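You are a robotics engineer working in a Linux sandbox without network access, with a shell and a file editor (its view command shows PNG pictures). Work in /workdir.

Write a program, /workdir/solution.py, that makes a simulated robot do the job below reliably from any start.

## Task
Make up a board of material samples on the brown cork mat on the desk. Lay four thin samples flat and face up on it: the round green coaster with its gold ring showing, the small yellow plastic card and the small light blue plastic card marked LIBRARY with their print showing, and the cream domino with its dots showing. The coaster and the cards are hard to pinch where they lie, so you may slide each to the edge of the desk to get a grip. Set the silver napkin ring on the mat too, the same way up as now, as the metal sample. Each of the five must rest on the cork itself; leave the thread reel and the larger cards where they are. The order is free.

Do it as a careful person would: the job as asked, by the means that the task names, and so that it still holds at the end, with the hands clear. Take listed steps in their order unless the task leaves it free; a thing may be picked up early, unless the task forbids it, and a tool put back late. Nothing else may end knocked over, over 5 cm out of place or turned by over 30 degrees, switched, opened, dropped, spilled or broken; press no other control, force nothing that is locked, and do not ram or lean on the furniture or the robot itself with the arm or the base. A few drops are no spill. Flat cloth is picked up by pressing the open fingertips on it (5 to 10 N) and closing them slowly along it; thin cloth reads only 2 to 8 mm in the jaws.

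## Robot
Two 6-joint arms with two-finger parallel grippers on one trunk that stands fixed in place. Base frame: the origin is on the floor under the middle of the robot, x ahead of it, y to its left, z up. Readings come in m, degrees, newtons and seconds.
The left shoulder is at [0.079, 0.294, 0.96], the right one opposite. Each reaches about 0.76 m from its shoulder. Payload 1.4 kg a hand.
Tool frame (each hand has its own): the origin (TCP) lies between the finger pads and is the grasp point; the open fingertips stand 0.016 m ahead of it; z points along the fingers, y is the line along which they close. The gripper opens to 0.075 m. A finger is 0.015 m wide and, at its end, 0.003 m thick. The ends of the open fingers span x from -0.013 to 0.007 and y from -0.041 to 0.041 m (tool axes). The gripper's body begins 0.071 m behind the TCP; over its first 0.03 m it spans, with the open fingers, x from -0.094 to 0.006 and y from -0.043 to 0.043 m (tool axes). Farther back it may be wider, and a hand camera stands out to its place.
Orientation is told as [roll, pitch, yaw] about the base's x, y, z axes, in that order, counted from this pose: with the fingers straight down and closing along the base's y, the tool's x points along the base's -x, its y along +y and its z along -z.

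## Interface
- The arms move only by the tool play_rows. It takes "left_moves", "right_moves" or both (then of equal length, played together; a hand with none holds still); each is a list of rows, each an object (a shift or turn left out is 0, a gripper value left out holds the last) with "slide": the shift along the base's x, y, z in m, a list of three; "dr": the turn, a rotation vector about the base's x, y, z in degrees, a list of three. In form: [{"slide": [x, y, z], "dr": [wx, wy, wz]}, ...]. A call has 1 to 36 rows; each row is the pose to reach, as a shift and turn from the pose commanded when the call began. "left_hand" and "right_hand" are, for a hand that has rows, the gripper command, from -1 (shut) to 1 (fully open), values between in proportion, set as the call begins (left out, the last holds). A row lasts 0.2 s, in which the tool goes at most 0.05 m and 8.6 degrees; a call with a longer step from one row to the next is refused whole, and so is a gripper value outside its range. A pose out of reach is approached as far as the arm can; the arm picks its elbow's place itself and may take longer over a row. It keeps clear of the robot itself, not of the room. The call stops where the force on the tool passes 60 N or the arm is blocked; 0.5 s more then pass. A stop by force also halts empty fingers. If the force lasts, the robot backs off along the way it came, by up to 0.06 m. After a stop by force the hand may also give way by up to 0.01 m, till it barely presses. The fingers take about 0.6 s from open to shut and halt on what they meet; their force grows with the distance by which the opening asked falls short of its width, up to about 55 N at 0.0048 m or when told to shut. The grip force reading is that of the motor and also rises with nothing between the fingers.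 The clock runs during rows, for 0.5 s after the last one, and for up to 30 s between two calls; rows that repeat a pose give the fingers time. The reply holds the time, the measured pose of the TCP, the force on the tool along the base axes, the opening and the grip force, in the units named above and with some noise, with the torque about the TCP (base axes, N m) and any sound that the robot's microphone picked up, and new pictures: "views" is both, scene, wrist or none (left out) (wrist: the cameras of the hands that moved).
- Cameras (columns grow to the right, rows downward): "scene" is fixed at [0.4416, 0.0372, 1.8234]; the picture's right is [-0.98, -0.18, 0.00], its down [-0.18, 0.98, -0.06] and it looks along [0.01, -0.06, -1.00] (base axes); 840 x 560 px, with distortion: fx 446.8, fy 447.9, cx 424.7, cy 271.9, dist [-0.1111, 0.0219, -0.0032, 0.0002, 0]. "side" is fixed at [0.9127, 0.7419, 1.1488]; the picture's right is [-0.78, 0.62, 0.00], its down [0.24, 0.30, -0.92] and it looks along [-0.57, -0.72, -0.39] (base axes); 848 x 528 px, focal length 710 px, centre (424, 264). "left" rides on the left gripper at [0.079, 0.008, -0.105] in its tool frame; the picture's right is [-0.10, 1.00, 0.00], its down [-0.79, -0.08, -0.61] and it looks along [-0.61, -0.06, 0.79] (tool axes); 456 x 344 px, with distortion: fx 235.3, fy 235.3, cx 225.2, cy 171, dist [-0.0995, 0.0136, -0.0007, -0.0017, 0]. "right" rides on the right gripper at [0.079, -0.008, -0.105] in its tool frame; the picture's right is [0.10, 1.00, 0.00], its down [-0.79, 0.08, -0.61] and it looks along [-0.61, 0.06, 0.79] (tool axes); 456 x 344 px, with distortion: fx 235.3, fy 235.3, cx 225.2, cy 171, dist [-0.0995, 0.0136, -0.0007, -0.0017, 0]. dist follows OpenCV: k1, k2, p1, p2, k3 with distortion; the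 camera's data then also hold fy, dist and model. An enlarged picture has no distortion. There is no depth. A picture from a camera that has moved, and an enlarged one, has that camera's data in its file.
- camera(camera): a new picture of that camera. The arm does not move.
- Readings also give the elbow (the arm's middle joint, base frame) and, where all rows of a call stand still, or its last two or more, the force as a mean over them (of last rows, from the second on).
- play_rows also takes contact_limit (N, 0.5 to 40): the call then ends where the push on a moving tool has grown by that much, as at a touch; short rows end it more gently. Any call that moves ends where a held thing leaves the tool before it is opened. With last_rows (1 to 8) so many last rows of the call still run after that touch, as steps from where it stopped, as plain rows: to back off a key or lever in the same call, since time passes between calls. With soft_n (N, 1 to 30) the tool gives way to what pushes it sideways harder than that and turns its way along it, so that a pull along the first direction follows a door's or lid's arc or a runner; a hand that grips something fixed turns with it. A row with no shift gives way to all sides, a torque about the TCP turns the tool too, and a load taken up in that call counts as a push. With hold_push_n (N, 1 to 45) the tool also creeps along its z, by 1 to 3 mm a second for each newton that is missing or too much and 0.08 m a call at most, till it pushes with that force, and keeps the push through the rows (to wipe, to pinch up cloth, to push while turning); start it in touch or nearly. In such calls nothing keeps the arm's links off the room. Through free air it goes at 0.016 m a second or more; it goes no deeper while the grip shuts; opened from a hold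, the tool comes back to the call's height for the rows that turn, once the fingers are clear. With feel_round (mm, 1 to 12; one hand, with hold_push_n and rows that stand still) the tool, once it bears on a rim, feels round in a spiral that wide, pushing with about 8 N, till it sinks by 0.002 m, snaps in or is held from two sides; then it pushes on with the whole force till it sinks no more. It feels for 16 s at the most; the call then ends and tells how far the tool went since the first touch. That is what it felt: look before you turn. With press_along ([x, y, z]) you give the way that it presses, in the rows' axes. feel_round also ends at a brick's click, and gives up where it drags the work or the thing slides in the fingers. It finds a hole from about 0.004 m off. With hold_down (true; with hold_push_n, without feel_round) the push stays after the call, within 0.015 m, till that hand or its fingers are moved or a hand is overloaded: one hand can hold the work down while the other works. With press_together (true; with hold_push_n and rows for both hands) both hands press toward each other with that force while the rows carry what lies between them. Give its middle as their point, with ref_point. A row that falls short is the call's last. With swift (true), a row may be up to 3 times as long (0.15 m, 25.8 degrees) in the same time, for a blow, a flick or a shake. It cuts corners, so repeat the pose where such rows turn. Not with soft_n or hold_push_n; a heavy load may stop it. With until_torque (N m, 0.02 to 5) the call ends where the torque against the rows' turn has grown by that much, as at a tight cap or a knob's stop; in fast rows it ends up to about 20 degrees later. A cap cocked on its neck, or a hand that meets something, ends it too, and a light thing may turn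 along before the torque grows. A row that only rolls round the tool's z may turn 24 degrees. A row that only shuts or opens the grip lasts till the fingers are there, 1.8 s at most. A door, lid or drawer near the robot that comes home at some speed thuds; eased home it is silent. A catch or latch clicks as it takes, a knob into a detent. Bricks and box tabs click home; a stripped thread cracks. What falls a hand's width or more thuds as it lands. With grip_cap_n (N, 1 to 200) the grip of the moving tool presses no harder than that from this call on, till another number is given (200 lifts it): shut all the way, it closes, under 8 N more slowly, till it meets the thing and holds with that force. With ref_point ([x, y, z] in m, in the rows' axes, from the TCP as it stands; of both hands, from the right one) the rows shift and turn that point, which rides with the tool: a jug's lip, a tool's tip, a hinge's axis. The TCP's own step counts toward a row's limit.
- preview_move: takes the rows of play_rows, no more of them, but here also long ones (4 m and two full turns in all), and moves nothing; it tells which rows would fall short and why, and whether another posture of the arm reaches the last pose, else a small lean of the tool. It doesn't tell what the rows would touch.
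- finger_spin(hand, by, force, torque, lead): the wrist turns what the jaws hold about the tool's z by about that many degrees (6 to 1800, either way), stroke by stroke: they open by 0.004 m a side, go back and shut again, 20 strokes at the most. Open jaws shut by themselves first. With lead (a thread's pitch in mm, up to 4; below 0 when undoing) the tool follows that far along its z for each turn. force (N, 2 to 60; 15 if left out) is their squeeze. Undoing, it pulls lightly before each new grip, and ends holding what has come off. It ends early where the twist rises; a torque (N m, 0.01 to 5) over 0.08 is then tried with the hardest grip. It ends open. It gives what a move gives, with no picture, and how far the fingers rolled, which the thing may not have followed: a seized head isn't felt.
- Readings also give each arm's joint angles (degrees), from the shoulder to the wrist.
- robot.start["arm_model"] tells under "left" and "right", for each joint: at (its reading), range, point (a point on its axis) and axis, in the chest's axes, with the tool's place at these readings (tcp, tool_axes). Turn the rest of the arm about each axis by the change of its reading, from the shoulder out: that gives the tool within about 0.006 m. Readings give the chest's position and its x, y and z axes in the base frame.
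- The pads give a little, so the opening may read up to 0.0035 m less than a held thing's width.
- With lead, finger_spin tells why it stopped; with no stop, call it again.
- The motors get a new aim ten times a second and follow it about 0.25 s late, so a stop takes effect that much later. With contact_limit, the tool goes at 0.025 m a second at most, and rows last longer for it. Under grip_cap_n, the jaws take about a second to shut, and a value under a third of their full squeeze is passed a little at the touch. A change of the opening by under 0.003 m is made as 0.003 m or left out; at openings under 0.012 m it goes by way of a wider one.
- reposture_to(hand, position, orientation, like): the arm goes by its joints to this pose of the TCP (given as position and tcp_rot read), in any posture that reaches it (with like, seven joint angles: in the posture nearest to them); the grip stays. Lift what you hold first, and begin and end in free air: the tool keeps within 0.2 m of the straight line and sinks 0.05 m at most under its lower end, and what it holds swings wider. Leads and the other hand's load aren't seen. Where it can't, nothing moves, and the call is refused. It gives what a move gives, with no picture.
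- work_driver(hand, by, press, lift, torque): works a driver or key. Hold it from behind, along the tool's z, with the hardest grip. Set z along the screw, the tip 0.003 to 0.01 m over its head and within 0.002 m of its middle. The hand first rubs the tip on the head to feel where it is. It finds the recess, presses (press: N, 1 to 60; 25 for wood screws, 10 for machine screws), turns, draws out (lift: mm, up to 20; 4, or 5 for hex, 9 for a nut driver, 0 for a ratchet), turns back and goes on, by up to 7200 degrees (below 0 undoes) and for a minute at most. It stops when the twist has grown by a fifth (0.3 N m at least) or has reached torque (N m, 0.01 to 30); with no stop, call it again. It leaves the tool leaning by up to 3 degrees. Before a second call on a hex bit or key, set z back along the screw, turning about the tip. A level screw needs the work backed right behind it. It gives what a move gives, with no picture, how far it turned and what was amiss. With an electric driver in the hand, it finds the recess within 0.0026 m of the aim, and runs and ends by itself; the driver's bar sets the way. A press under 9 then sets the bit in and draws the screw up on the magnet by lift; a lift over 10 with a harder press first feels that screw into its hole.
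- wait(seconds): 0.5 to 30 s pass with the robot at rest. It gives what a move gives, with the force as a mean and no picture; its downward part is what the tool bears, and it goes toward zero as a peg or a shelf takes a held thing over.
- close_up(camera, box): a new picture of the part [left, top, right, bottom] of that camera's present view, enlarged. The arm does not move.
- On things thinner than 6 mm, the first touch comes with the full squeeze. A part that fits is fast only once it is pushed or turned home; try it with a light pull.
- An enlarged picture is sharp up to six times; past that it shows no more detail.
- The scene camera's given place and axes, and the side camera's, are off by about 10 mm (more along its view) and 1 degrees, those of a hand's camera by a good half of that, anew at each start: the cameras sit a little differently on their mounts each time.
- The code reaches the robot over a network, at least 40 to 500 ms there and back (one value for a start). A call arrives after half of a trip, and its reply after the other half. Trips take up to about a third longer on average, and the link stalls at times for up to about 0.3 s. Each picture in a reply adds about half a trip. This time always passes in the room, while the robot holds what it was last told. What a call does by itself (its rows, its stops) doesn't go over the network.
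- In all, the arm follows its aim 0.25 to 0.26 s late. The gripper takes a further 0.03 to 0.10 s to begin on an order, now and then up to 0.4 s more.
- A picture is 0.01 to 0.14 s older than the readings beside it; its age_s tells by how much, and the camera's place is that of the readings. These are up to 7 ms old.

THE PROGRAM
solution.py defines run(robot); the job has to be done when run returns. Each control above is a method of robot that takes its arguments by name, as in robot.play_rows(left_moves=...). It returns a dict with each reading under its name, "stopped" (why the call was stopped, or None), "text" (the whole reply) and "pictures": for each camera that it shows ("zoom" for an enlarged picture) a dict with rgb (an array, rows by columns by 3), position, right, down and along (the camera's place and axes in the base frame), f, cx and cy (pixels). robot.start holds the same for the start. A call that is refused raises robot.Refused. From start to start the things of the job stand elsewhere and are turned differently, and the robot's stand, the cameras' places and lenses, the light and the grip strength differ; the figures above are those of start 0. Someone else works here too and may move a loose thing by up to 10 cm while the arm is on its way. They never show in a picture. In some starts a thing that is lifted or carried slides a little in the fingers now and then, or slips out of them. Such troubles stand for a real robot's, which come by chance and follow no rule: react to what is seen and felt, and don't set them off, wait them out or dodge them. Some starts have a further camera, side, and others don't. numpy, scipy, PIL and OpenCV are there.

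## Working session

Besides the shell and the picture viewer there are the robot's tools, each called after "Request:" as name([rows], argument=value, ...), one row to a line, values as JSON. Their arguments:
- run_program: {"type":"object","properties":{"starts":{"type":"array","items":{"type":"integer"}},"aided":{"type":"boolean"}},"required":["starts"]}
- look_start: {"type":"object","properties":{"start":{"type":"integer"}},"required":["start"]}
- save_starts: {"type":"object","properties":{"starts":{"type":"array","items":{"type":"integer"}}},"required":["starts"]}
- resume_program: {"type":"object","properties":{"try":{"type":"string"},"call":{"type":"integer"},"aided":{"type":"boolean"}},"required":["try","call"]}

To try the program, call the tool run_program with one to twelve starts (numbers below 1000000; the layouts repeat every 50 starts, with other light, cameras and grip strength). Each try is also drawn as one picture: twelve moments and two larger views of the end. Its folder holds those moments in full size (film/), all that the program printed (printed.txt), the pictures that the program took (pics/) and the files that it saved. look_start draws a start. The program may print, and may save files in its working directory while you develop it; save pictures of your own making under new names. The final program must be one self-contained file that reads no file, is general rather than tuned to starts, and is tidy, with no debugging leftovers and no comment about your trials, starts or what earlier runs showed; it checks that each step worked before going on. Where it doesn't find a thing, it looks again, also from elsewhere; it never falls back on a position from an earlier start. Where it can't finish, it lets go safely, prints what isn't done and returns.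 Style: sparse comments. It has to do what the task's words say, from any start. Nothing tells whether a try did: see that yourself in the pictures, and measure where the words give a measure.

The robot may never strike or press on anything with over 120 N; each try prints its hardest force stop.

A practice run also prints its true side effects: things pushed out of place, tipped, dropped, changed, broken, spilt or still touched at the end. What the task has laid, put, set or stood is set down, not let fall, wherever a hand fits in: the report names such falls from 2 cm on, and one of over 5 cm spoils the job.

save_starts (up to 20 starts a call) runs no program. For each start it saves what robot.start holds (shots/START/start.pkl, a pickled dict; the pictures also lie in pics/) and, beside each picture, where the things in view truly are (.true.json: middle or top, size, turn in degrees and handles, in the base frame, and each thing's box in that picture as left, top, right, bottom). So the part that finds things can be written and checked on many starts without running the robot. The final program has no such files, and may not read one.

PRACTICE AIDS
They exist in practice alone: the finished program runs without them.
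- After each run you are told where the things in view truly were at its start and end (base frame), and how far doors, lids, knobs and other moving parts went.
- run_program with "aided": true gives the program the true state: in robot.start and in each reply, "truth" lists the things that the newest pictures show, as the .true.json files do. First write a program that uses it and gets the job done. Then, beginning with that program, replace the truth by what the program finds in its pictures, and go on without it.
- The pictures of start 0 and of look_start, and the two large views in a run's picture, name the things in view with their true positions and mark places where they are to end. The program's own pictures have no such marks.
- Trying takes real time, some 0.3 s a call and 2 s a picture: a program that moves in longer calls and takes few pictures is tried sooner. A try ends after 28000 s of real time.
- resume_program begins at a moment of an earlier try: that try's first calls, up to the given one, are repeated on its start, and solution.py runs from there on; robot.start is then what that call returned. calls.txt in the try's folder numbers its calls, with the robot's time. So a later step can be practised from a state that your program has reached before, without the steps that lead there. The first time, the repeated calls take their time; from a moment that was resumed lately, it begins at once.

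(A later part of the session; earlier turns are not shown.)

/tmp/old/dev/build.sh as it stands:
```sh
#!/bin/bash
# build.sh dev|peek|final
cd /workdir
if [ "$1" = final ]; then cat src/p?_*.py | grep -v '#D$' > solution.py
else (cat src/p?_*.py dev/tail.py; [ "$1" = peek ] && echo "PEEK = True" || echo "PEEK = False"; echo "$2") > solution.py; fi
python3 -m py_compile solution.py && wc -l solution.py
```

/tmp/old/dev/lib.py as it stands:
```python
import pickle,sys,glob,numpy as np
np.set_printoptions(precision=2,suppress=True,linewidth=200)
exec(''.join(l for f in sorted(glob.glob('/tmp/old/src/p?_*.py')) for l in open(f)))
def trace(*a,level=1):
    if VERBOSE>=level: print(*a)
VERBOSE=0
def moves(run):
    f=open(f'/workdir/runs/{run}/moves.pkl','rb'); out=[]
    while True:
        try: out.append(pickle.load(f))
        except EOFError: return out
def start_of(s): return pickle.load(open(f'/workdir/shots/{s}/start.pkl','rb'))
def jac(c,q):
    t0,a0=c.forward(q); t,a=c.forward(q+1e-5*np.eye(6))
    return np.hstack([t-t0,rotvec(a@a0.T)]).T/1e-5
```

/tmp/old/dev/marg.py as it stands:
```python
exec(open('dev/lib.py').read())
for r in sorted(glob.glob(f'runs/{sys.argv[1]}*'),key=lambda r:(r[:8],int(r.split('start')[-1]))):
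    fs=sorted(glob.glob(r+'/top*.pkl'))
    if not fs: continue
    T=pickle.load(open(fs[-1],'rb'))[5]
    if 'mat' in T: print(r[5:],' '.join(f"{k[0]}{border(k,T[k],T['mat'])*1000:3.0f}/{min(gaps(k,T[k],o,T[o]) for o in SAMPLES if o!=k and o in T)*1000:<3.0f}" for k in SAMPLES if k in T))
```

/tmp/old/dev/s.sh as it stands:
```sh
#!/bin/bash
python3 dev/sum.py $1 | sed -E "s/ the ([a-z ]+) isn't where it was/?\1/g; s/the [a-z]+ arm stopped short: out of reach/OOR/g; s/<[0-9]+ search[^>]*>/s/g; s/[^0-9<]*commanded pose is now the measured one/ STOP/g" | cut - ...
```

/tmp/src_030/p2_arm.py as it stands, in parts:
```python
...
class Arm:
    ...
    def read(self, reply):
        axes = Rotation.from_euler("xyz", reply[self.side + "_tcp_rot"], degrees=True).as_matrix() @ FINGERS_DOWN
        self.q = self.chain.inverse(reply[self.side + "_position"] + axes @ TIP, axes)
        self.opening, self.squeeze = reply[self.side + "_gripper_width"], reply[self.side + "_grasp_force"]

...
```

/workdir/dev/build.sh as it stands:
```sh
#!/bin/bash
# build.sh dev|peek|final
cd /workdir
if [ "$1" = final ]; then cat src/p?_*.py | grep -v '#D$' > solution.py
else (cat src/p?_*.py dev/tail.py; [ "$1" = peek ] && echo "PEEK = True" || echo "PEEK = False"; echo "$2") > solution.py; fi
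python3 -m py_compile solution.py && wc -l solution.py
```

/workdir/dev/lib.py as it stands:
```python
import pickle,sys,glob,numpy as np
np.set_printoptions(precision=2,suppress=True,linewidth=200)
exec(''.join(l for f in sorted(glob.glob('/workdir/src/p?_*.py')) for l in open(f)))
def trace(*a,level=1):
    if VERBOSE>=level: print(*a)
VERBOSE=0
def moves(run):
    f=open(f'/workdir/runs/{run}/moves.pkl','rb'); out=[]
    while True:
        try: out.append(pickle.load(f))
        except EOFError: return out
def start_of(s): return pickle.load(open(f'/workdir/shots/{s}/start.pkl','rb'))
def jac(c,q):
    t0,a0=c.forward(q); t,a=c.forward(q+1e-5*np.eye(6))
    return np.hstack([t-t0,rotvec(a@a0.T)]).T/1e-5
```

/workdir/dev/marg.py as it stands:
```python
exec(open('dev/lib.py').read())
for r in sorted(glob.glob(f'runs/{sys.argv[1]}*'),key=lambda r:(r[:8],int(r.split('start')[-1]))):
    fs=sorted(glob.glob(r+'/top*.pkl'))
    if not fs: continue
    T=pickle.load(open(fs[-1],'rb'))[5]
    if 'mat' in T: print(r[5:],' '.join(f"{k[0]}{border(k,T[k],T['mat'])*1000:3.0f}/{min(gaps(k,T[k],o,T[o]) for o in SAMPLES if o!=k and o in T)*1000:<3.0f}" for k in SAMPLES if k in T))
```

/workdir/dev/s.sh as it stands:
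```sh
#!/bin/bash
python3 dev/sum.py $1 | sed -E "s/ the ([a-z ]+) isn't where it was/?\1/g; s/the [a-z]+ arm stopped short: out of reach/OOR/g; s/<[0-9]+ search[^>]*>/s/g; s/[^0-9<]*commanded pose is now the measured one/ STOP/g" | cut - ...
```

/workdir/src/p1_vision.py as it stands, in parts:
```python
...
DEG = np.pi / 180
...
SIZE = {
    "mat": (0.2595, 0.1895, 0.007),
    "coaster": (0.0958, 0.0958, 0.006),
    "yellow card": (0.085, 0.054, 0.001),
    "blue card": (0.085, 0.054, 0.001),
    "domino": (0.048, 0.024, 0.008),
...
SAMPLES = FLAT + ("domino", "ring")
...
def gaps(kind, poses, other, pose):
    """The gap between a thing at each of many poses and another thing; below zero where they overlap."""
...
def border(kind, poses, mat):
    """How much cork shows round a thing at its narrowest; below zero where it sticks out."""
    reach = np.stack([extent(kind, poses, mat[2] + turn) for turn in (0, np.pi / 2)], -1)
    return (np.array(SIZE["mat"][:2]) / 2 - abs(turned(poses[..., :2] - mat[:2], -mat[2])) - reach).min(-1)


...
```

Request:
run_program(starts=[162,163,164,165,166,167,168,169,170,171,172,173])

```text
start 162: the program ran to its end; ended at 408 s after 226 calls; force stops 0; side effects: none; picture: runs/031_start162/film.png
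truly, at the start (base frame, m): coaster middle [0.544, -0.228, 0.743], turned -74.0 degrees; cork mat middle [0.578, 0.051, 0.743], turned -81.0 degrees; expired card middle [0.522, -0.361, 0.74], turned 22.0 degrees; expired card middle [0.545, 0.284, 0.74], turned -61.0 degrees; domino middle [0.684, -0.244, 0.744], turned -7.0 degrees; napkin ring middle [0.702, 0.234, 0.754], turned 178.0 degrees
truly, at the end (base frame, m): coaster middle [0.593, 0.115, 0.75], turned -4.0 degrees; cork mat middle [0.578, 0.051, 0.743], turned -81.0 degrees; expired card middle [0.539, -0.031, 0.747], turned 94.0 degrees; expired card middle [0.62, 0.005, 0.747], turned -73.0 degrees; domino middle [0.513, 0.129, 0.751], turned 74.0 degrees; napkin ring middle [0.518, 0.056, 0.761], turned 176.0 degrees
truly, parts that move: label printer power button slides from 0 (shut) to 2 (open) mm: -0 at the start, -0 to -0 on the way, -0 at the end; battery tester test button slides from 0 (shut) to 2 (open) mm: -0 at the start, -0 to -0 on the way, -0 at the end; label printer z key slides from 0 (shut) to 2 (open) mm: -0 at the start, -0 to -0 on the way, -0 at the end; label printer x key slides from 0 (shut) to 2 (open) mm: -0 at the start, -0 to -0 on the way, -0 at the end; label printer a key slides from 0 (shut) to 2 (open) mm: -0 at the start, -0 to -0 on the way, -0 at the end; label printer clear button slides from 0 (shut) to 2 (open) mm: -0 at the start, -0 to -0 on the way, -0 at the end; label printer c key slides from 0 (shut) to 2 (open) mm: -0 at the start, -0 to -0 on the way, -0 at the end; label printer s key slides from 0 (shut) to 2 (open) mm: -0 at the start, -0 to -0 on the way, -0 at the end

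start 163: the program ran to its end; ended at 562 s after 260 calls; force stops 0; side effects: none; picture: runs/031_start163/film.png
truly, at the start (base frame, m): coaster middle [0.487, -0.21, 0.735], turned -98.0 degrees; cork mat middle [0.542, 0.013, 0.736], turned -180.0 degrees; expired card middle [0.453, -0.373, 0.733], turned -177.0 degrees; expired card middle [0.531, 0.283, 0.733], turned 164.0 degrees; domino middle [0.644, -0.136, 0.736], turned 155.0 degrees; napkin ring middle [0.637, 0.329, 0.746], turned 27.0 degrees
truly, at the end (base frame, m): coaster middle [0.591, -0.017, 0.742], turned -75.0 degrees; cork mat middle [0.543, 0.014, 0.736], turned -180.0 degrees; expired card middle [0.478, -0.029, 0.74], turned -179.0 degrees; expired card middle [0.478, 0.055, 0.74], turned -179.0 degrees; domino middle [0.573, 0.064, 0.743], turned -165.0 degrees; napkin ring middle [0.642, 0.067, 0.753], turned 0.0 degrees
truly, parts that move: label printer power button slides from 0 (shut) to 2 (open) mm: -0 at the start, -0 to -0 on the way, -0 at the end; label printer z key slides from 0 (shut) to 2 (open) mm: -0 at the start, -0 to -0 on the way, -0 at the end; label printer x key slides from 0 (shut) to 2 (open) mm: -0 at the start, -0 to -0 on the way, -0 at the end; label printer clear button slides from 0 (shut) to 2 (open) mm: -0 at the start, -0 to -0 on the way, -0 at the end; label printer c key slides from 0 (shut) to 2 (open) mm: -0 at the start, -0 to -0 on the way, -0 at the end; label printer print button slides from 0 (shut) to 2 (open) mm: -0 at the start, -0 to -0 on the way, -0 at the end; label printer v key slides from 0 (shut) to 2 (open) mm: -0 at the start, -0 to -0 on the way, -0 at the end; label printer b key slides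 from 0 (shut) to 2 (open) mm: -0 at the start, -0 to -0 on the way, -0 at the end
Looking again: the blue card isn't where it was.

start 164: the program ran to its end; ended at 464 s after 264 calls; force stops 0; side effects: none; picture: runs/031_start164/film.png
truly, at the start (base frame, m): coaster middle [0.479, -0.086, 0.731], turned -178.0 degrees; cork mat middle [0.518, 0.091, 0.731], turned -175.0 degrees; expired card middle [0.602, -0.336, 0.728], turned -15.0 degrees; expired card middle [0.488, 0.418, 0.728], turned -22.0 degrees; domino middle [0.612, -0.094, 0.732], turned -5.0 degrees; napkin ring middle [0.512, 0.279, 0.742], turned 117.0 degrees; thread reel middle [0.655, -0.243, 0.75], turned -175.0 degrees; rechargeable battery middle [0.677, 0.351, 0.752], turned -85.0 degrees; label printer clear button middle [0.738, -0.115, 0.76], slid to -0.0 (shut 0.0, open 0.002); label printer power button middle [0.731, -0.035, 0.76], slid to -0.0 (shut 0.0, open 0.002); label printer print button middle [0.744, -0.185, 0.76], slid to -0.0 (shut 0.0, open 0.002); rechargeable battery middle [0.672, 0.401, 0.752], turned -85.0 degrees; label printer v key middle [0.765, -0.098, 0.76], slid to -0.0 (shut 0.0, open 0.002); label printer b key middle [0.767, -0.119, 0.76], slid to -0.0 (shut 0.0, open 0.002); label printer c key middle [0.763, -0.078, 0.76], slid to -0.0 (shut 0.0, open 0.002); label printer n key middle [0.768, -0.139, 0.76], slid to -0.0 (shut 0.0, open 0.002)
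truly, at the end (base frame, m): coaster middle [0.478, 0.056, 0.738], turned -154.0 degrees; cork mat middle [0.518, 0.091, 0.731], turned -175.0 degrees; expired card middle [0.595, 0.044, 0.735], turned 12.0 degrees; expired card middle [0.594, 0.134, 0.735], turned -78.0 degrees; domino middle [0.444, 0.131, 0.739], turned 23.0 degrees; napkin ring middle [0.517, 0.14, 0.749], turned 115.0 degrees
truly, parts that move: label printer clear button slides from 0 (shut) to 2 (open) mm: -0 at the start, -0 to -0 on the way, -0 at the end; label printer power button slides from 0 (shut) to 2 (open) mm: -0 at the start, -0 to -0 on the way, -0 at the end; label printer print button slides from 0 (shut) to 2 (open) mm: -0 at the start, -0 to -0 on the way, -0 at the end; label printer v key slides from 0 (shut) to 2 (open) mm: -0 at the start, -0 to -0 on the way, -0 at the end; label printer b key slides from 0 (shut) to 2 (open) mm: -0 at the start, -0 to -0 on the way, -0 at the end; label printer c key slides from 0 (shut) to 2 (open) mm: -0 at the start, -0 to -0 on the way, -0 at the end; label printer n key slides from 0 (shut) to 2 (open) mm: -0 at the start, -0 to -0 on the way, -0 at the end; label printer x key slides from 0 (shut) to 2 (open) mm: -0 at the start, -0 to -0 on the way, -0 at the end

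start 165: the program ran to its end; ended at 416 s after 228 calls; force stops 0; side effects: none; picture: runs/031_start165/film.png
truly, at the start (base frame, m): coaster middle [0.532, -0.206, 0.73], turned 160.0 degrees; cork mat middle [0.593, 0.035, 0.731], turned -67.0 degrees; expired card middle [0.517, -0.423, 0.728], turned -177.0 degrees; expired card middle [0.554, 0.325, 0.728], turned -40.0 degrees; domino middle [0.62, -0.164, 0.731], turned 85.0 degrees; napkin ring middle [0.729, 0.313, 0.741], turned -76.0 degrees
truly, at the end (base frame, m): coaster middle [0.642, -0.017, 0.737], turned -161.0 degrees; cork mat middle [0.593, 0.034, 0.731], turned -67.0 degrees; expired card middle [0.537, 0.074, 0.735], turned -155.0 degrees; expired card middle [0.609, 0.116, 0.735], turned -63.0 degrees; domino middle [0.571, -0.066, 0.738], turned 113.0 degrees; napkin ring middle [0.554, 0.006, 0.748], turned -74.0 degrees
truly, parts that move: label printer power button slides from 0 (shut) to 2 (open) mm: -0 at the start, -0 to -0 on the way, -0 at the end; label printer z key slides from 0 (shut) to 2 (open) mm: -0 at the start, -0 to -0 on the way, -0 at the end; label printer clear button slides from 0 (shut) to 2 (open) mm: -0 at the start, -0 to -0 on the way, -0 at the end; label printer x key slides from 0 (shut) to 2 (open) mm: -0 at the start, -0 to -0 on the way, -0 at the end; label printer c key slides from 0 (shut) to 2 (open) mm: -0 at the start, -0 to -0 on the way, -0 at the end; label printer a key slides from 0 (shut) to 2 (open) mm: -0 at the start, -0 to -0 on the way, -0 at the end; label printer v key slides from 0 (shut) to 2 (open) mm: -0 at the start, -0 to -0 on the way, -0 at the end; label printer print button slides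 from 0 (shut) to 2 (open) mm: -0 at the start, -0 to -0 on the way, -0 at the end
Looking again: the ring isn't where it was.

start 166: the program ran to its end; ended at 472 s after 281 calls; force stops 0; side effects: none; picture: runs/031_start166/film.png
truly, at the start (base frame, m): coaster middle [0.489, -0.111, 0.734], turned -27.0 degrees; cork mat middle [0.5, 0.085, 0.734], turned 13.0 degrees; expired card middle [0.538, -0.345, 0.731], turned -150.0 degrees; expired card middle [0.46, 0.403, 0.731], turned -131.0 degrees; domino middle [0.641, -0.189, 0.735], turned 59.0 degrees; napkin ring middle [0.58, 0.29, 0.745], turned -121.0 degrees; rechargeable battery middle [0.669, 0.332, 0.755], turned -89.0 degrees; mobile phone middle [0.728, 0.213, 0.735], turned -89.0 degrees; label printer power button middle [0.698, -0.058, 0.763], slid to -0.0 (shut 0.0, open 0.002); rechargeable battery middle [0.668, 0.382, 0.755], turned -89.0 degrees; blunt pencil middle [0.742, 0.094, 0.734], turned -175.0 degrees; rechargeable battery middle [0.714, 0.333, 0.755], turned -89.0 degrees; blunt pencil middle [0.743, 0.044, 0.734], turned 178.0 degrees; label printer z key middle [0.726, -0.061, 0.763], slid to -0.0 (shut 0.0, open 0.002); label printer x key middle [0.727, -0.081, 0.763], slid to -0.0 (shut 0.0, open 0.002); rechargeable battery middle [0.713, 0.383, 0.755], turned -89.0 degrees
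truly, at the end (base frame, m): coaster middle [0.572, 0.071, 0.741], turned 12.0 degrees; cork mat middle [0.5, 0.086, 0.734], turned 13.0 degrees; expired card middle [0.427, 0.03, 0.738], turned -85.0 degrees; expired card middle [0.458, 0.121, 0.738], turned -163.0 degrees; domino middle [0.492, 0.038, 0.742], turned 98.0 degrees; napkin ring middle [0.575, 0.159, 0.752], turned -120.0 degrees
truly, parts that move: label printer power button slides from 0 (shut) to 2 (open) mm: -0 at the start, -0 to -0 on the way, -0 at the end; label printer z key slides from 0 (shut) to 2 (open) mm: -0 at the start, -0 to -0 on the way, -0 at the end; label printer x key slides from 0 (shut) to 2 (open) mm: -0 at the start, -0 to -0 on the way, -0 at the end; battery tester test button slides from 0 (shut) to 2 (open) mm: -0 at the start, -0 to -0 on the way, -0 at the end; laminator power switch turns from 0 (shut) to 20 (open) degrees: -0 at the start, -0 to -0 on the way, -0 at the end; label printer clear button slides from 0 (shut) to 2 (open) mm: -0 at the start, -0 to -0 on the way, -0 at the end; label printer c key slides from 0 (shut) to 2 (open) mm: -0 at the start, -0 to -0 on the way, -0 at the end; label printer a key slides from 0 (shut) to 2 (open) mm: -0 at the start, -0 to -0 on the way, -0 at the end
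Looking again: the yellow card isn't where it was.

start 167: the program ran to its end; ended at 454 s after 217 calls; force stops 0; side effects: none; picture: runs/031_start167/film.png
truly, at the start (base frame, m): coaster middle [0.614, -0.135, 0.729], turned -41.0 degrees; cork mat middle [0.577, 0.094, 0.729], turned 25.0 degrees; expired card middle [0.552, -0.355, 0.726], turned 140.0 degrees; expired card middle [0.579, 0.433, 0.726], turned -117.0 degrees; domino middle [0.648, -0.249, 0.73], turned 147.0 degrees; napkin ring middle [0.67, 0.326, 0.74], turned 35.0 degrees
truly, at the end (base frame, m): coaster middle [0.516, 0.099, 0.736], turned -22.0 degrees; cork mat middle [0.577, 0.094, 0.729], turned 25.0 degrees; expired card middle [0.648, 0.079, 0.733], turned -150.0 degrees; expired card middle [0.615, 0.156, 0.733], turned -152.0 degrees; domino middle [0.575, 0.034, 0.737], turned -150.0 degrees; napkin ring middle [0.517, 0.008, 0.747], turned 24.0 degrees
truly, parts that move: label printer power button slides from 0 (shut) to 2 (open) mm: -0 at the start, -0 to -0 on the way, -0 at the end; label printer z key slides from 0 (shut) to 2 (open) mm: -0 at the start, -0 to -0 on the way, -0 at the end; battery tester test button slides from 0 (shut) to 2 (open) mm: -0 at the start, -0 to -0 on the way, -0 at the end; laminator power switch turns from 0 (shut) to 20 (open) degrees: -0 at the start, -0 to -0 on the way, -0 at the end; label printer clear button slides from 0 (shut) to 2 (open) mm: -0 at the start, -0 to -0 on the way, -0 at the end; label printer x key slides from 0 (shut) to 2 (open) mm: -0 at the start, -0 to -0 on the way, -0 at the end; label printer c key slides from 0 (shut) to 2 (open) mm: -0 at the start, -0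 to -0 on the way, -0 at the end; label printer print button slides from 0 (shut) to 2 (open) mm: -0 at the start, -0 to -0 on the way, -0 at the end

start 168: the program ran to its end; ended at 490 s after 236 calls; force stops 0; side effects: none; picture: runs/031_start168/film.png
truly, at the start (base frame, m): coaster middle [0.513, -0.241, 0.733], turned -176.0 degrees; cork mat middle [0.605, -0.025, 0.734], turned 68.0 degrees; expired card middle [0.532, -0.494, 0.731], turned 71.0 degrees; expired card middle [0.608, 0.297, 0.731], turned 78.0 degrees; domino middle [0.622, -0.306, 0.734], turned -93.0 degrees; napkin ring middle [0.674, 0.251, 0.744], turned -96.0 degrees
truly, at the end (base frame, m): coaster middle [0.605, -0.095, 0.74], turned -171.0 degrees; cork mat middle [0.606, -0.023, 0.734], turned 68.0 degrees; expired card middle [0.657, 0.011, 0.738], turned 60.0 degrees; expired card middle [0.584, 0.058, 0.738], turned 67.0 degrees; domino middle [0.521, -0.083, 0.741], turned -112.0 degrees; napkin ring middle [0.548, -0.02, 0.751], turned -97.0 degrees
truly, parts that move: label printer power button slides from 0 (shut) to 2 (open) mm: -0 at the start, -0 to -0 on the way, -0 at the end; battery tester test button slides from 0 (shut) to 2 (open) mm: -0 at the start, -0 to -0 on the way, -0 at the end; label printer clear button slides from 0 (shut) to 2 (open) mm: -0 at the start, -0 to -0 on the way, -0 at the end; label printer z key slides from 0 (shut) to 2 (open) mm: -0 at the start, -0 to -0 on the way, -0 at the end; label printer x key slides from 0 (shut) to 2 (open) mm: -0 at the start, -0 to -0 on the way, -0 at the end; label printer c key slides from 0 (shut) to 2 (open) mm: -0 at the start, -0 to -0 on the way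, -0 at the end; label printer v key slides from 0 (shut) to 2 (open) mm: -0 at the start, -0 to -0 on the way, -0 at the end; label printer b key slides from 0 (shut) to 2 (open) mm: -0 at the start, -0 to -0 on the way, -0 at the end
Looking again: the blue card isn't where it was.

start 169: the program ran to its end; ended at 430 s after 234 calls; force stops 0; side effects: none; picture: runs/031_start169/film.png
truly, at the start (base frame, m): coaster middle [0.593, -0.183, 0.739], turned 5.0 degrees; cork mat middle [0.575, 0.05, 0.74], turned 172.0 degrees; expired card middle [0.552, -0.392, 0.737], turned -152.0 degrees; expired card middle [0.507, 0.379, 0.737], turned 158.0 degrees; domino middle [0.695, -0.124, 0.74], turned -8.0 degrees; napkin ring middle [0.621, 0.346, 0.75], turned 56.0 degrees; thread reel middle [0.648, -0.28, 0.759], turned 176.0 degrees; lesson bill middle [0.727, -0.586, 0.737], turned -100.0 degrees
truly, at the end (base frame, m): coaster middle [0.646, 0.016, 0.746], turned 49.0 degrees; cork mat middle [0.576, 0.05, 0.74], turned 172.0 degrees; expired card middle [0.492, 0.029, 0.744], turned -105.0 degrees; expired card middle [0.515, 0.109, 0.744], turned 172.0 degrees; domino middle [0.557, 0.016, 0.747], turned 74.0 degrees; napkin ring middle [0.599, 0.095, 0.757], turned 36.0 degrees
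truly, parts that move: label printer power button slides from 0 (shut) to 2 (open) mm: -0 at the start, -0 to -0 on the way, -0 at the end; label printer z key slides from 0 (shut) to 2 (open) mm: -0 at the start, -0 to -0 on the way, -0 at the end; label printer x key slides from 0 (shut) to 2 (open) mm: -0 at the start, -0 to -0 on the way, -0 at the end; label printer clear button slides from 0 (shut) to 2 (open) mm: -0 at the start, -0 to -0 on the way, -0 at the end; label printer a key slides from 0 (shut) to 2 (open) mm: -0 at the start, -0 to -0 on the way, -0 at the end; label printer c key slides from 0 (shut) to 2 (open) mm: -0 at the start, -0 to -0 on the way, -0 at the end; label printer s key slides from 0 (shut) to 2 (open) mm: -0 at the start, -0 to -0 on the way, -0 at the end; label printer v key slides from 0 (shut) to 2 (open) mm: -0 at the start, -0 to -0 on the way, -0 at the end

start 170: the program ran to its end; ended at 422 s after 239 calls; force stops 0; side effects: none; picture: runs/031_start170/film.png
truly, at the start (base frame, m): coaster middle [0.549, -0.171, 0.739], turned 153.0 degrees; cork mat middle [0.542, 0.095, 0.739], turned 75.0 degrees; expired card middle [0.471, -0.319, 0.736], turned 173.0 degrees; expired card middle [0.469, 0.42, 0.736], turned -151.0 degrees; domino middle [0.674, -0.194, 0.74], turned -140.0 degrees; napkin ring middle [0.632, 0.398, 0.75], turned -118.0 degrees; rechargeable battery middle [0.716, 0.322, 0.76], turned -89.0 degrees; rechargeable battery middle [0.715, 0.372, 0.76], turned -89.0 degrees; thread reel middle [0.649, -0.269, 0.758], turned -179.0 degrees; rechargeable battery middle [0.761, 0.323, 0.76], turned -89.0 degrees; mobile phone middle [0.774, 0.203, 0.74], turned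 -89.0 degrees; rechargeable battery middle [0.76, 0.373, 0.76], turned -89.0 degrees
truly, at the end (base frame, m): coaster middle [0.568, 0.017, 0.746], turned -176.0 degrees; cork mat middle [0.543, 0.094, 0.739], turned 75.0 degrees; expired card middle [0.48, 0.042, 0.743], turned -103.0 degrees; expired card middle [0.595, 0.137, 0.743], turned -105.0 degrees; domino middle [0.508, 0.122, 0.747], turned -143.0 degrees; napkin ring middle [0.512, 0.196, 0.757], turned -124.0 degrees
truly, parts that move: label printer power button slides from 0 (shut) to 2 (open) mm: -0 at the start, -0 to -0 on the way, -0 at the end; label printer z key slides from 0 (shut) to 2 (open) mm: -0 at the start, -0 to -0 on the way, -0 at the end; label printer x key slides from 0 (shut) to 2 (open) mm: -0 at the start, -0 to -0 on the way, -0 at the end; label printer a key slides from 0 (shut) to 2 (open) mm: -0 at the start, -0 to -0 on the way, -0 at the end; label printer clear button slides from 0 (shut) to 2 (open) mm: -0 at the start, -0 to -0 on the way, -0 at the end; label printer c key slides from 0 (shut) to 2 (open) mm: -0 at the start, -0 to -0 on the way, -0 at the end; label printer v key slides from 0 (shut) to 2 (open) mm: -0 at the start, -0 to -0 on the way, -0 at the end; label printer b key slides from 0 (shut) to 2 (open) mm: -0 at the start, -0 to -0 on the way, -0 at the end

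start 171: the program ran to its end; ended at 435 s after 236 calls; force stops 0; side effects: none; picture: runs/031_start171/film.png
truly, at the start (base frame, m): coaster middle [0.475, -0.272, 0.728], turned 91.0 degrees; cork mat middle [0.501, -0.018, 0.729], turned -89.0 degrees; expired card middle [0.535, -0.437, 0.726], turned 70.0 degrees; expired card middle [0.483, 0.354, 0.726], turned -148.0 degrees; domino middle [0.573, -0.228, 0.729], turned -85.0 degrees; napkin ring middle [0.62, 0.264, 0.739], turned -34.0 degrees; thread reel middle [0.646, -0.295, 0.748], turned -179.0 degrees
truly, at the end (base frame, m): coaster middle [0.476, -0.081, 0.735], turned 97.0 degrees; cork mat middle [0.502, -0.019, 0.729], turned -90.0 degrees; expired card middle [0.449, 0.04, 0.733], turned 90.0 degrees; expired card middle [0.531, 0.068, 0.733], turned -172.0 degrees; domino middle [0.564, -0.096, 0.736], turned -92.0 degrees; napkin ring middle [0.539, -0.004, 0.746], turned -55.0 degrees
truly, parts that move: label printer power button slides from 0 (shut) to 2 (open) mm: -0 at the start, -0 to -0 on the way, -0 at the end; battery tester test button slides from 0 (shut) to 2 (open) mm: -0 at the start, -0 to -0 on the way, -0 at the end; label printer clear button slides from 0 (shut) to 2 (open) mm: -0 at the start, -0 to -0 on the way, -0 at the end; label printer print button slides from 0 (shut) to 2 (open) mm: -0 at the start, -0 to -0 on the way, -0 at the end; label printer c key slides from 0 (shut) to 2 (open) mm: -0 at the start, -0 to -0 on the way, -0 at the end; label printer v key slides from 0 (shut) to 2 (open) mm: -0 at the start, -0 to -0 on the way, -0 at the end; label printer x key slides from 0 (shut) to 2 (open) mm: -0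 at the start, -0 to -0 on the way, -0 at the end; label printer b key slides from 0 (shut) to 2 (open) mm: -0 at the start, -0 to -0 on the way, -0 at the end
Looking again: the coaster isn't where it was.

start 172: the program ran to its end; ended at 449 s after 233 calls; force stops 0; side effects: none; picture: runs/031_start172/film.png
truly, at the start (base frame, m): coaster middle [0.499, -0.25, 0.735], turned -107.0 degrees; cork mat middle [0.509, 0.085, 0.736], turned 168.0 degrees; expired card middle [0.401, -0.377, 0.733], turned -168.0 degrees; expired card middle [0.492, 0.345, 0.733], turned 156.0 degrees; domino middle [0.632, -0.199, 0.736], turned 162.0 degrees; napkin ring middle [0.512, 0.252, 0.746], turned -81.0 degrees; rechargeable battery middle [0.721, 0.294, 0.757], turned -95.0 degrees; thread reel middle [0.592, -0.287, 0.755], turned 175.0 degrees; rechargeable battery middle [0.726, 0.344, 0.757], turned -95.0 degrees; mobile phone middle [0.766, 0.169, 0.737], turned -95.0 degrees
truly, at the end (base frame, m): coaster middle [0.473, 0.127, 0.742], turned -72.0 degrees; cork mat middle [0.51, 0.087, 0.736], turned 168.0 degrees; expired card middle [0.581, 0.033, 0.74], turned -106.0 degrees; expired card middle [0.593, 0.123, 0.74], turned 167.0 degrees; domino middle [0.441, 0.042, 0.743], turned 166.0 degrees; napkin ring middle [0.511, 0.037, 0.753], turned -83.0 degrees
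truly, parts that move: label printer power button slides from 0 (shut) to 2 (open) mm: -0 at the start, -0 to -0 on the way, -0 at the end; label printer z key slides from 0 (shut) to 2 (open) mm: -0 at the start, -0 to -0 on the way, -0 at the end; label printer clear button slides from 0 (shut) to 2 (open) mm: -0 at the start, -0 to -0 on the way, -0 at the end; label printer x key slides from 0 (shut) to 2 (open) mm: -0 at the start, -0 to -0 on the way, -0 at the end; battery tester test button slides from 0 (shut) to 2 (open) mm: -0 at the start, -0 to -0 on the way, -0 at the end; label printer c key slides from 0 (shut) to 2 (open) mm: -0 at the start, -0 to -0 on the way, -0 at the end; label printer v key slides from 0 (shut) to 2 (open) mm: -0 at the start, -0 to -0 on the way, -0 at the end; label printer print button slides from 0 (shut) to 2 (open) mm: -0 at the start, -0 to -0 on the way, -0 at the end
Looking again: the yellow card isn't where it was.

start 173: the program ran to its end; ended at 530 s after 237 calls; force stops 0; side effects: none; picture: runs/031_start173/film.png
truly, at the start (base frame, m): coaster middle [0.528, -0.103, 0.74], turned 106.0 degrees; cork mat middle [0.519, 0.165, 0.741], turned 179.0 degrees; expired card middle [0.571, -0.278, 0.738], turned -56.0 degrees; expired card middle [0.501, 0.482, 0.738], turned -112.0 degrees; domino middle [0.631, -0.097, 0.741], turned 69.0 degrees; napkin ring middle [0.52, 0.332, 0.751], turned 169.0 degrees
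truly, at the end (base frame, m): coaster middle [0.587, 0.125, 0.747], turned 171.0 degrees; cork mat middle [0.519, 0.165, 0.741], turned 179.0 degrees; expired card middle [0.474, 0.127, 0.745], turned 0.0 degrees; expired card middle [0.502, 0.207, 0.745], turned -172.0 degrees; domino middle [0.435, 0.205, 0.748], turned 105.0 degrees; napkin ring middle [0.601, 0.217, 0.758], turned 155.0 degrees
truly, parts that move: label printer power button slides from 0 (shut) to 2 (open) mm: -0 at the start, -0 to -0 on the way, -0 at the end; label printer z key slides from 0 (shut) to 2 (open) mm: -0 at the start, -0 to -0 on the way, -0 at the end; label printer clear button slides from 0 (shut) to 2 (open) mm: -0 at the start, -0 to -0 on the way, -0 at the end; battery tester test button slides from 0 (shut) to 2 (open) mm: -0 at the start, -0 to -0 on the way, -0 at the end; label printer x key slides from 0 (shut) to 2 (open) mm: -0 at the start, -0 to -0 on the way, -0 at the end; label printer a key slides from 0 (shut) to 2 (open) mm: -0 at the start, -0 to -0 on the way, -0 at the end; laminator power switch turns from 0 (shut) to 20 (open) degrees: -0 at the start, -0 to -0 on the way, -0 at the end; label printer c key slides from 0 (shut) to 2 (open) mm: -0 at the start, -0 to -0 on the way, -0 at the end
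Looking again: the coaster isn't where it was.
```

```bash
cd /workdir && dev/s.sh 031; python3 dev/rel.py 031
```

```text
162 [226] cpu 37.79 n=5 border=10 gap=20 sC pC sY pY sB pB gD gR
163 [260] cpu 52.41 n=5 border=8 gap=21 sC pC sY pY sB sB <163 ?blue card> sB pB gD gR
164 [264] cpu 47.07 n=5 border=9 gap=19 sC pC sY pY sB sB sB pB gD gR
165 [228] cpu 37.25 n=5 border=16 gap=13 sC pC sY pY sB pB gD gR <202 ?ring> gR
166 [281] cpu 52.87 n=5 border=11 gap=11 sC pC sY <109 ?yellow card> sY sY pY sB sB pB gD gR
167 [217] cpu 41.01 n=5 border=15 gap=17 sC pC sY pY sB sB pB gD gR
168 [236] cpu 44.38 n=5 border=16 gap=21 sC pC sY pY sB <147 ?blue card> sB pB gD gR
169 [234] cpu 40.71 n=5 border=6 gap=9 sC pC sY sY pY sB pB gD gR
170 [239] cpu 39.53 n=5 border=1 gap=15 sC pC sY pY sB pB gD gR
171 [236] cpu 41.73 n=5 border=12 gap=10 sC <58 ?coaster> sC pC sY pY sB pB gD gR
172 [233] cpu 41.82 n=5 border=11 gap=19 sC pC sY <102 ?yellow card> sY pY sB pB gD gR
173 [237] cpu 49.24 n=5 border=9 gap=10 sC <53 ?coaster> sC pC sY pY sB sB pB gD gR
162 c+1-4 y-8-2 b+1-1 d+3-2 r-2-2
163 c-4-2 y+1-0 b+2+1 d+6+1 r+9+2
164 c+11+1 y-4-0 b+0-5 d+4-6 r-1+4
165 c-4+0 y-1-1 b-0-5 d-5-3 r-0+1
166 c+1+1 y+4-5 b+2-4 d+1-0 r-0+1
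167 c-3+3 y+0+3 b+1-1 d+2-1 r-2+1
168 c-8+4 y-2+4 b-7+1 d-0-2 r-3-1
169 c+12+1 y+6+8 b+7-1 d-3-2 r-0-1
170 c+9+1 y-3-0 b+4-7 d-8-1 r-1+0
171 c-3-1 y-6+6 b-4-4 d-2+1 r-8-1
172 c+4-1 y+1+5 b-2+3 d+2-3 r-3-2
173 c+6-4 y+3-2 b-0+6 d+2-3 r-3-0
```

```bash
cd /workdir && python3 dev/marg.py 031_start170; grep -E "SET|withdrawal|layout|lowered" runs/031_start170/trace.txt | cut -c1-200 | head -12; cat > dev/truth_end.py <<'E'
exec(open('dev/lib.py').read())
def check(name, c, m, y, b, d, r):
    T={k:np.array([v[0],v[1],v[3]*DEG]) for k,v in zip(("coaster","mat","yellow card","blue card","domino","ring"),(c,m,y,b,d,r))}
    Z=dict(zip(("coaster","mat","yellow card","blue card","domino","ring"),(v[2] for v in (c,m,y,b,d,r))))
    print(name,' '.join(f"{k[0]}: rim{border(k,T[k],T['mat'])*1000:3.0f} gap{min(gaps(k,T[k],o,T[o]) for o in SAMPLES if o!=k)*1000:3.0f} dz{(Z[k]-SIZE[k][2]/2-Z['mat']-0.0035)*1000:4.1f} |" for k in SAMPLES))
E
python3 - <<'E'
exec(open('dev/truth_end.py').read())
check(170,(0.568,0.017,0.746,-176),(0.543,0.094,0.739,75),(0.48,0.042,0.743,-103),(0.595,0.137,0.743,-105),(0.508,0.122,0.747,-143),(0.512,0.196,0.757,0))
E
```

```text
031_start170 c  1/18  y 19/16  b 28/30  d 29/16  r 16/27 
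~[81] layout 0.5701 (np.int64(168), np.float64(-0.5118892347857404)) {'yellow card': array([0.538, 0.106, 3.118]), 'blue card': array([ 0.538,  0.18 , -0.102]), 'domino': array([0.48 , 0.027, 1.321]),
[91] SET coaster [0.57 0.01 2.1 ] 54.0 [ 45.89 -31.64  77.86  -5.4  -34.08 -72.15]
[95]   lowered [0.4835 0.2412 0.2313]
[95] withdrawal 5
~[125] layout 0.2822 (np.int64(59), np.float64(-0.293251396768216)) {'blue card': array([ 0.542,  0.173, -0.311]), 'domino': array([0.514, 0.112, 2.892]), 'ring': array([0.605, 0.101, 1.321]), 'yellow
[136] SET yellow card [0.49 0.04 1.32] 54.0 [ 20.68 -30.74  72.96  12.69  48.28  43.  ]
[140]   lowered [-0.1607  0.6815 -0.1864]
[140] withdrawal 6
~[170] layout 0.1366 (np.int64(1273), np.float64(-0.16487677621095057)) {'domino': array([0.51 , 0.119, 2.892]), 'ring': array([0.526, 0.183, 1.321]), 'blue card': array([0.602, 0.139, 1.173])}
[181] SET blue card [0.6  0.14 1.17] 54.0 [ -20.55  -41.24  107.92  -36.44   17.64 -102.24]
[185]   lowered [ 0.34 -1.4   2.39]
[185] withdrawal 6
170 c: rim  3 gap 16 dz 0.5 | y: rim 19 gap 16 dz 0.0 | b: rim 29 gap 29 dz 0.0 | d: rim 29 gap 16 dz 0.5 | r: rim 16 gap 28 dz 0.5 |
```

```bash
cd /workdir && rm -rf /tmp/src_031 && cp -r src /tmp/src_031 && dev/build.sh final && grep -n -i -E "trace|peek|truth|open\(|pickle|#D" solution.py; awk 'length>125' solution.py | wc -l; tail -40 solution.py; md5sum solution.py
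```

```text
1842 solution.py
0
        seen = [kind for kind in wanting if {kind, "mat"} <= desk.things.keys()]
        choices = [(kind, self.arms_for(kind)[0], 0.0) for kind in seen if kind in FLAT]
        choices += [(kind, arm, -np.inf) for kind in seen for arm in self.arms_for(kind)]
        choices.sort(key=lambda choice: (self.tries[choice[0]] // 5, choice[0] != self.latest))
        for kind, arm, least in choices:
            step = self.next_step(arm, kind, least)
            if step:
                self.tries[kind] += 1
                self.latest, self.idle = kind, 0
                return step()

    def work(self):
        for turn in range(ROUNDS + 1):
            if self.idle == PATIENCE:
                break
            self.idle += 1
            try:
                self.look()
                if turn < ROUNDS:
                    self.advance()
                if self.idle and not self.pending():
                    break
            except self.setbacks as setback:
                print(f"Looking again: {setback}.")

    def report(self):
        desk = self.desk
        for kind in SAMPLES:
            if kind not in desk.things:
                print(f"Not done: the {kind} wasn't found.")
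            elif not desk.on_cork(kind):
                print(f"Not done: the {kind} isn't in place on the mat.")
            elif kind in FLAT and not shows_face(desk.top, kind, desk.things[kind], desk.foot(kind)):
                print(f"Not done: the {kind} doesn't show its face.")


def run(robot):
    job = Job(robot)
    job.work()
    job.report()
a6f342b3e528275df4192022fff8a268  solution.py
```

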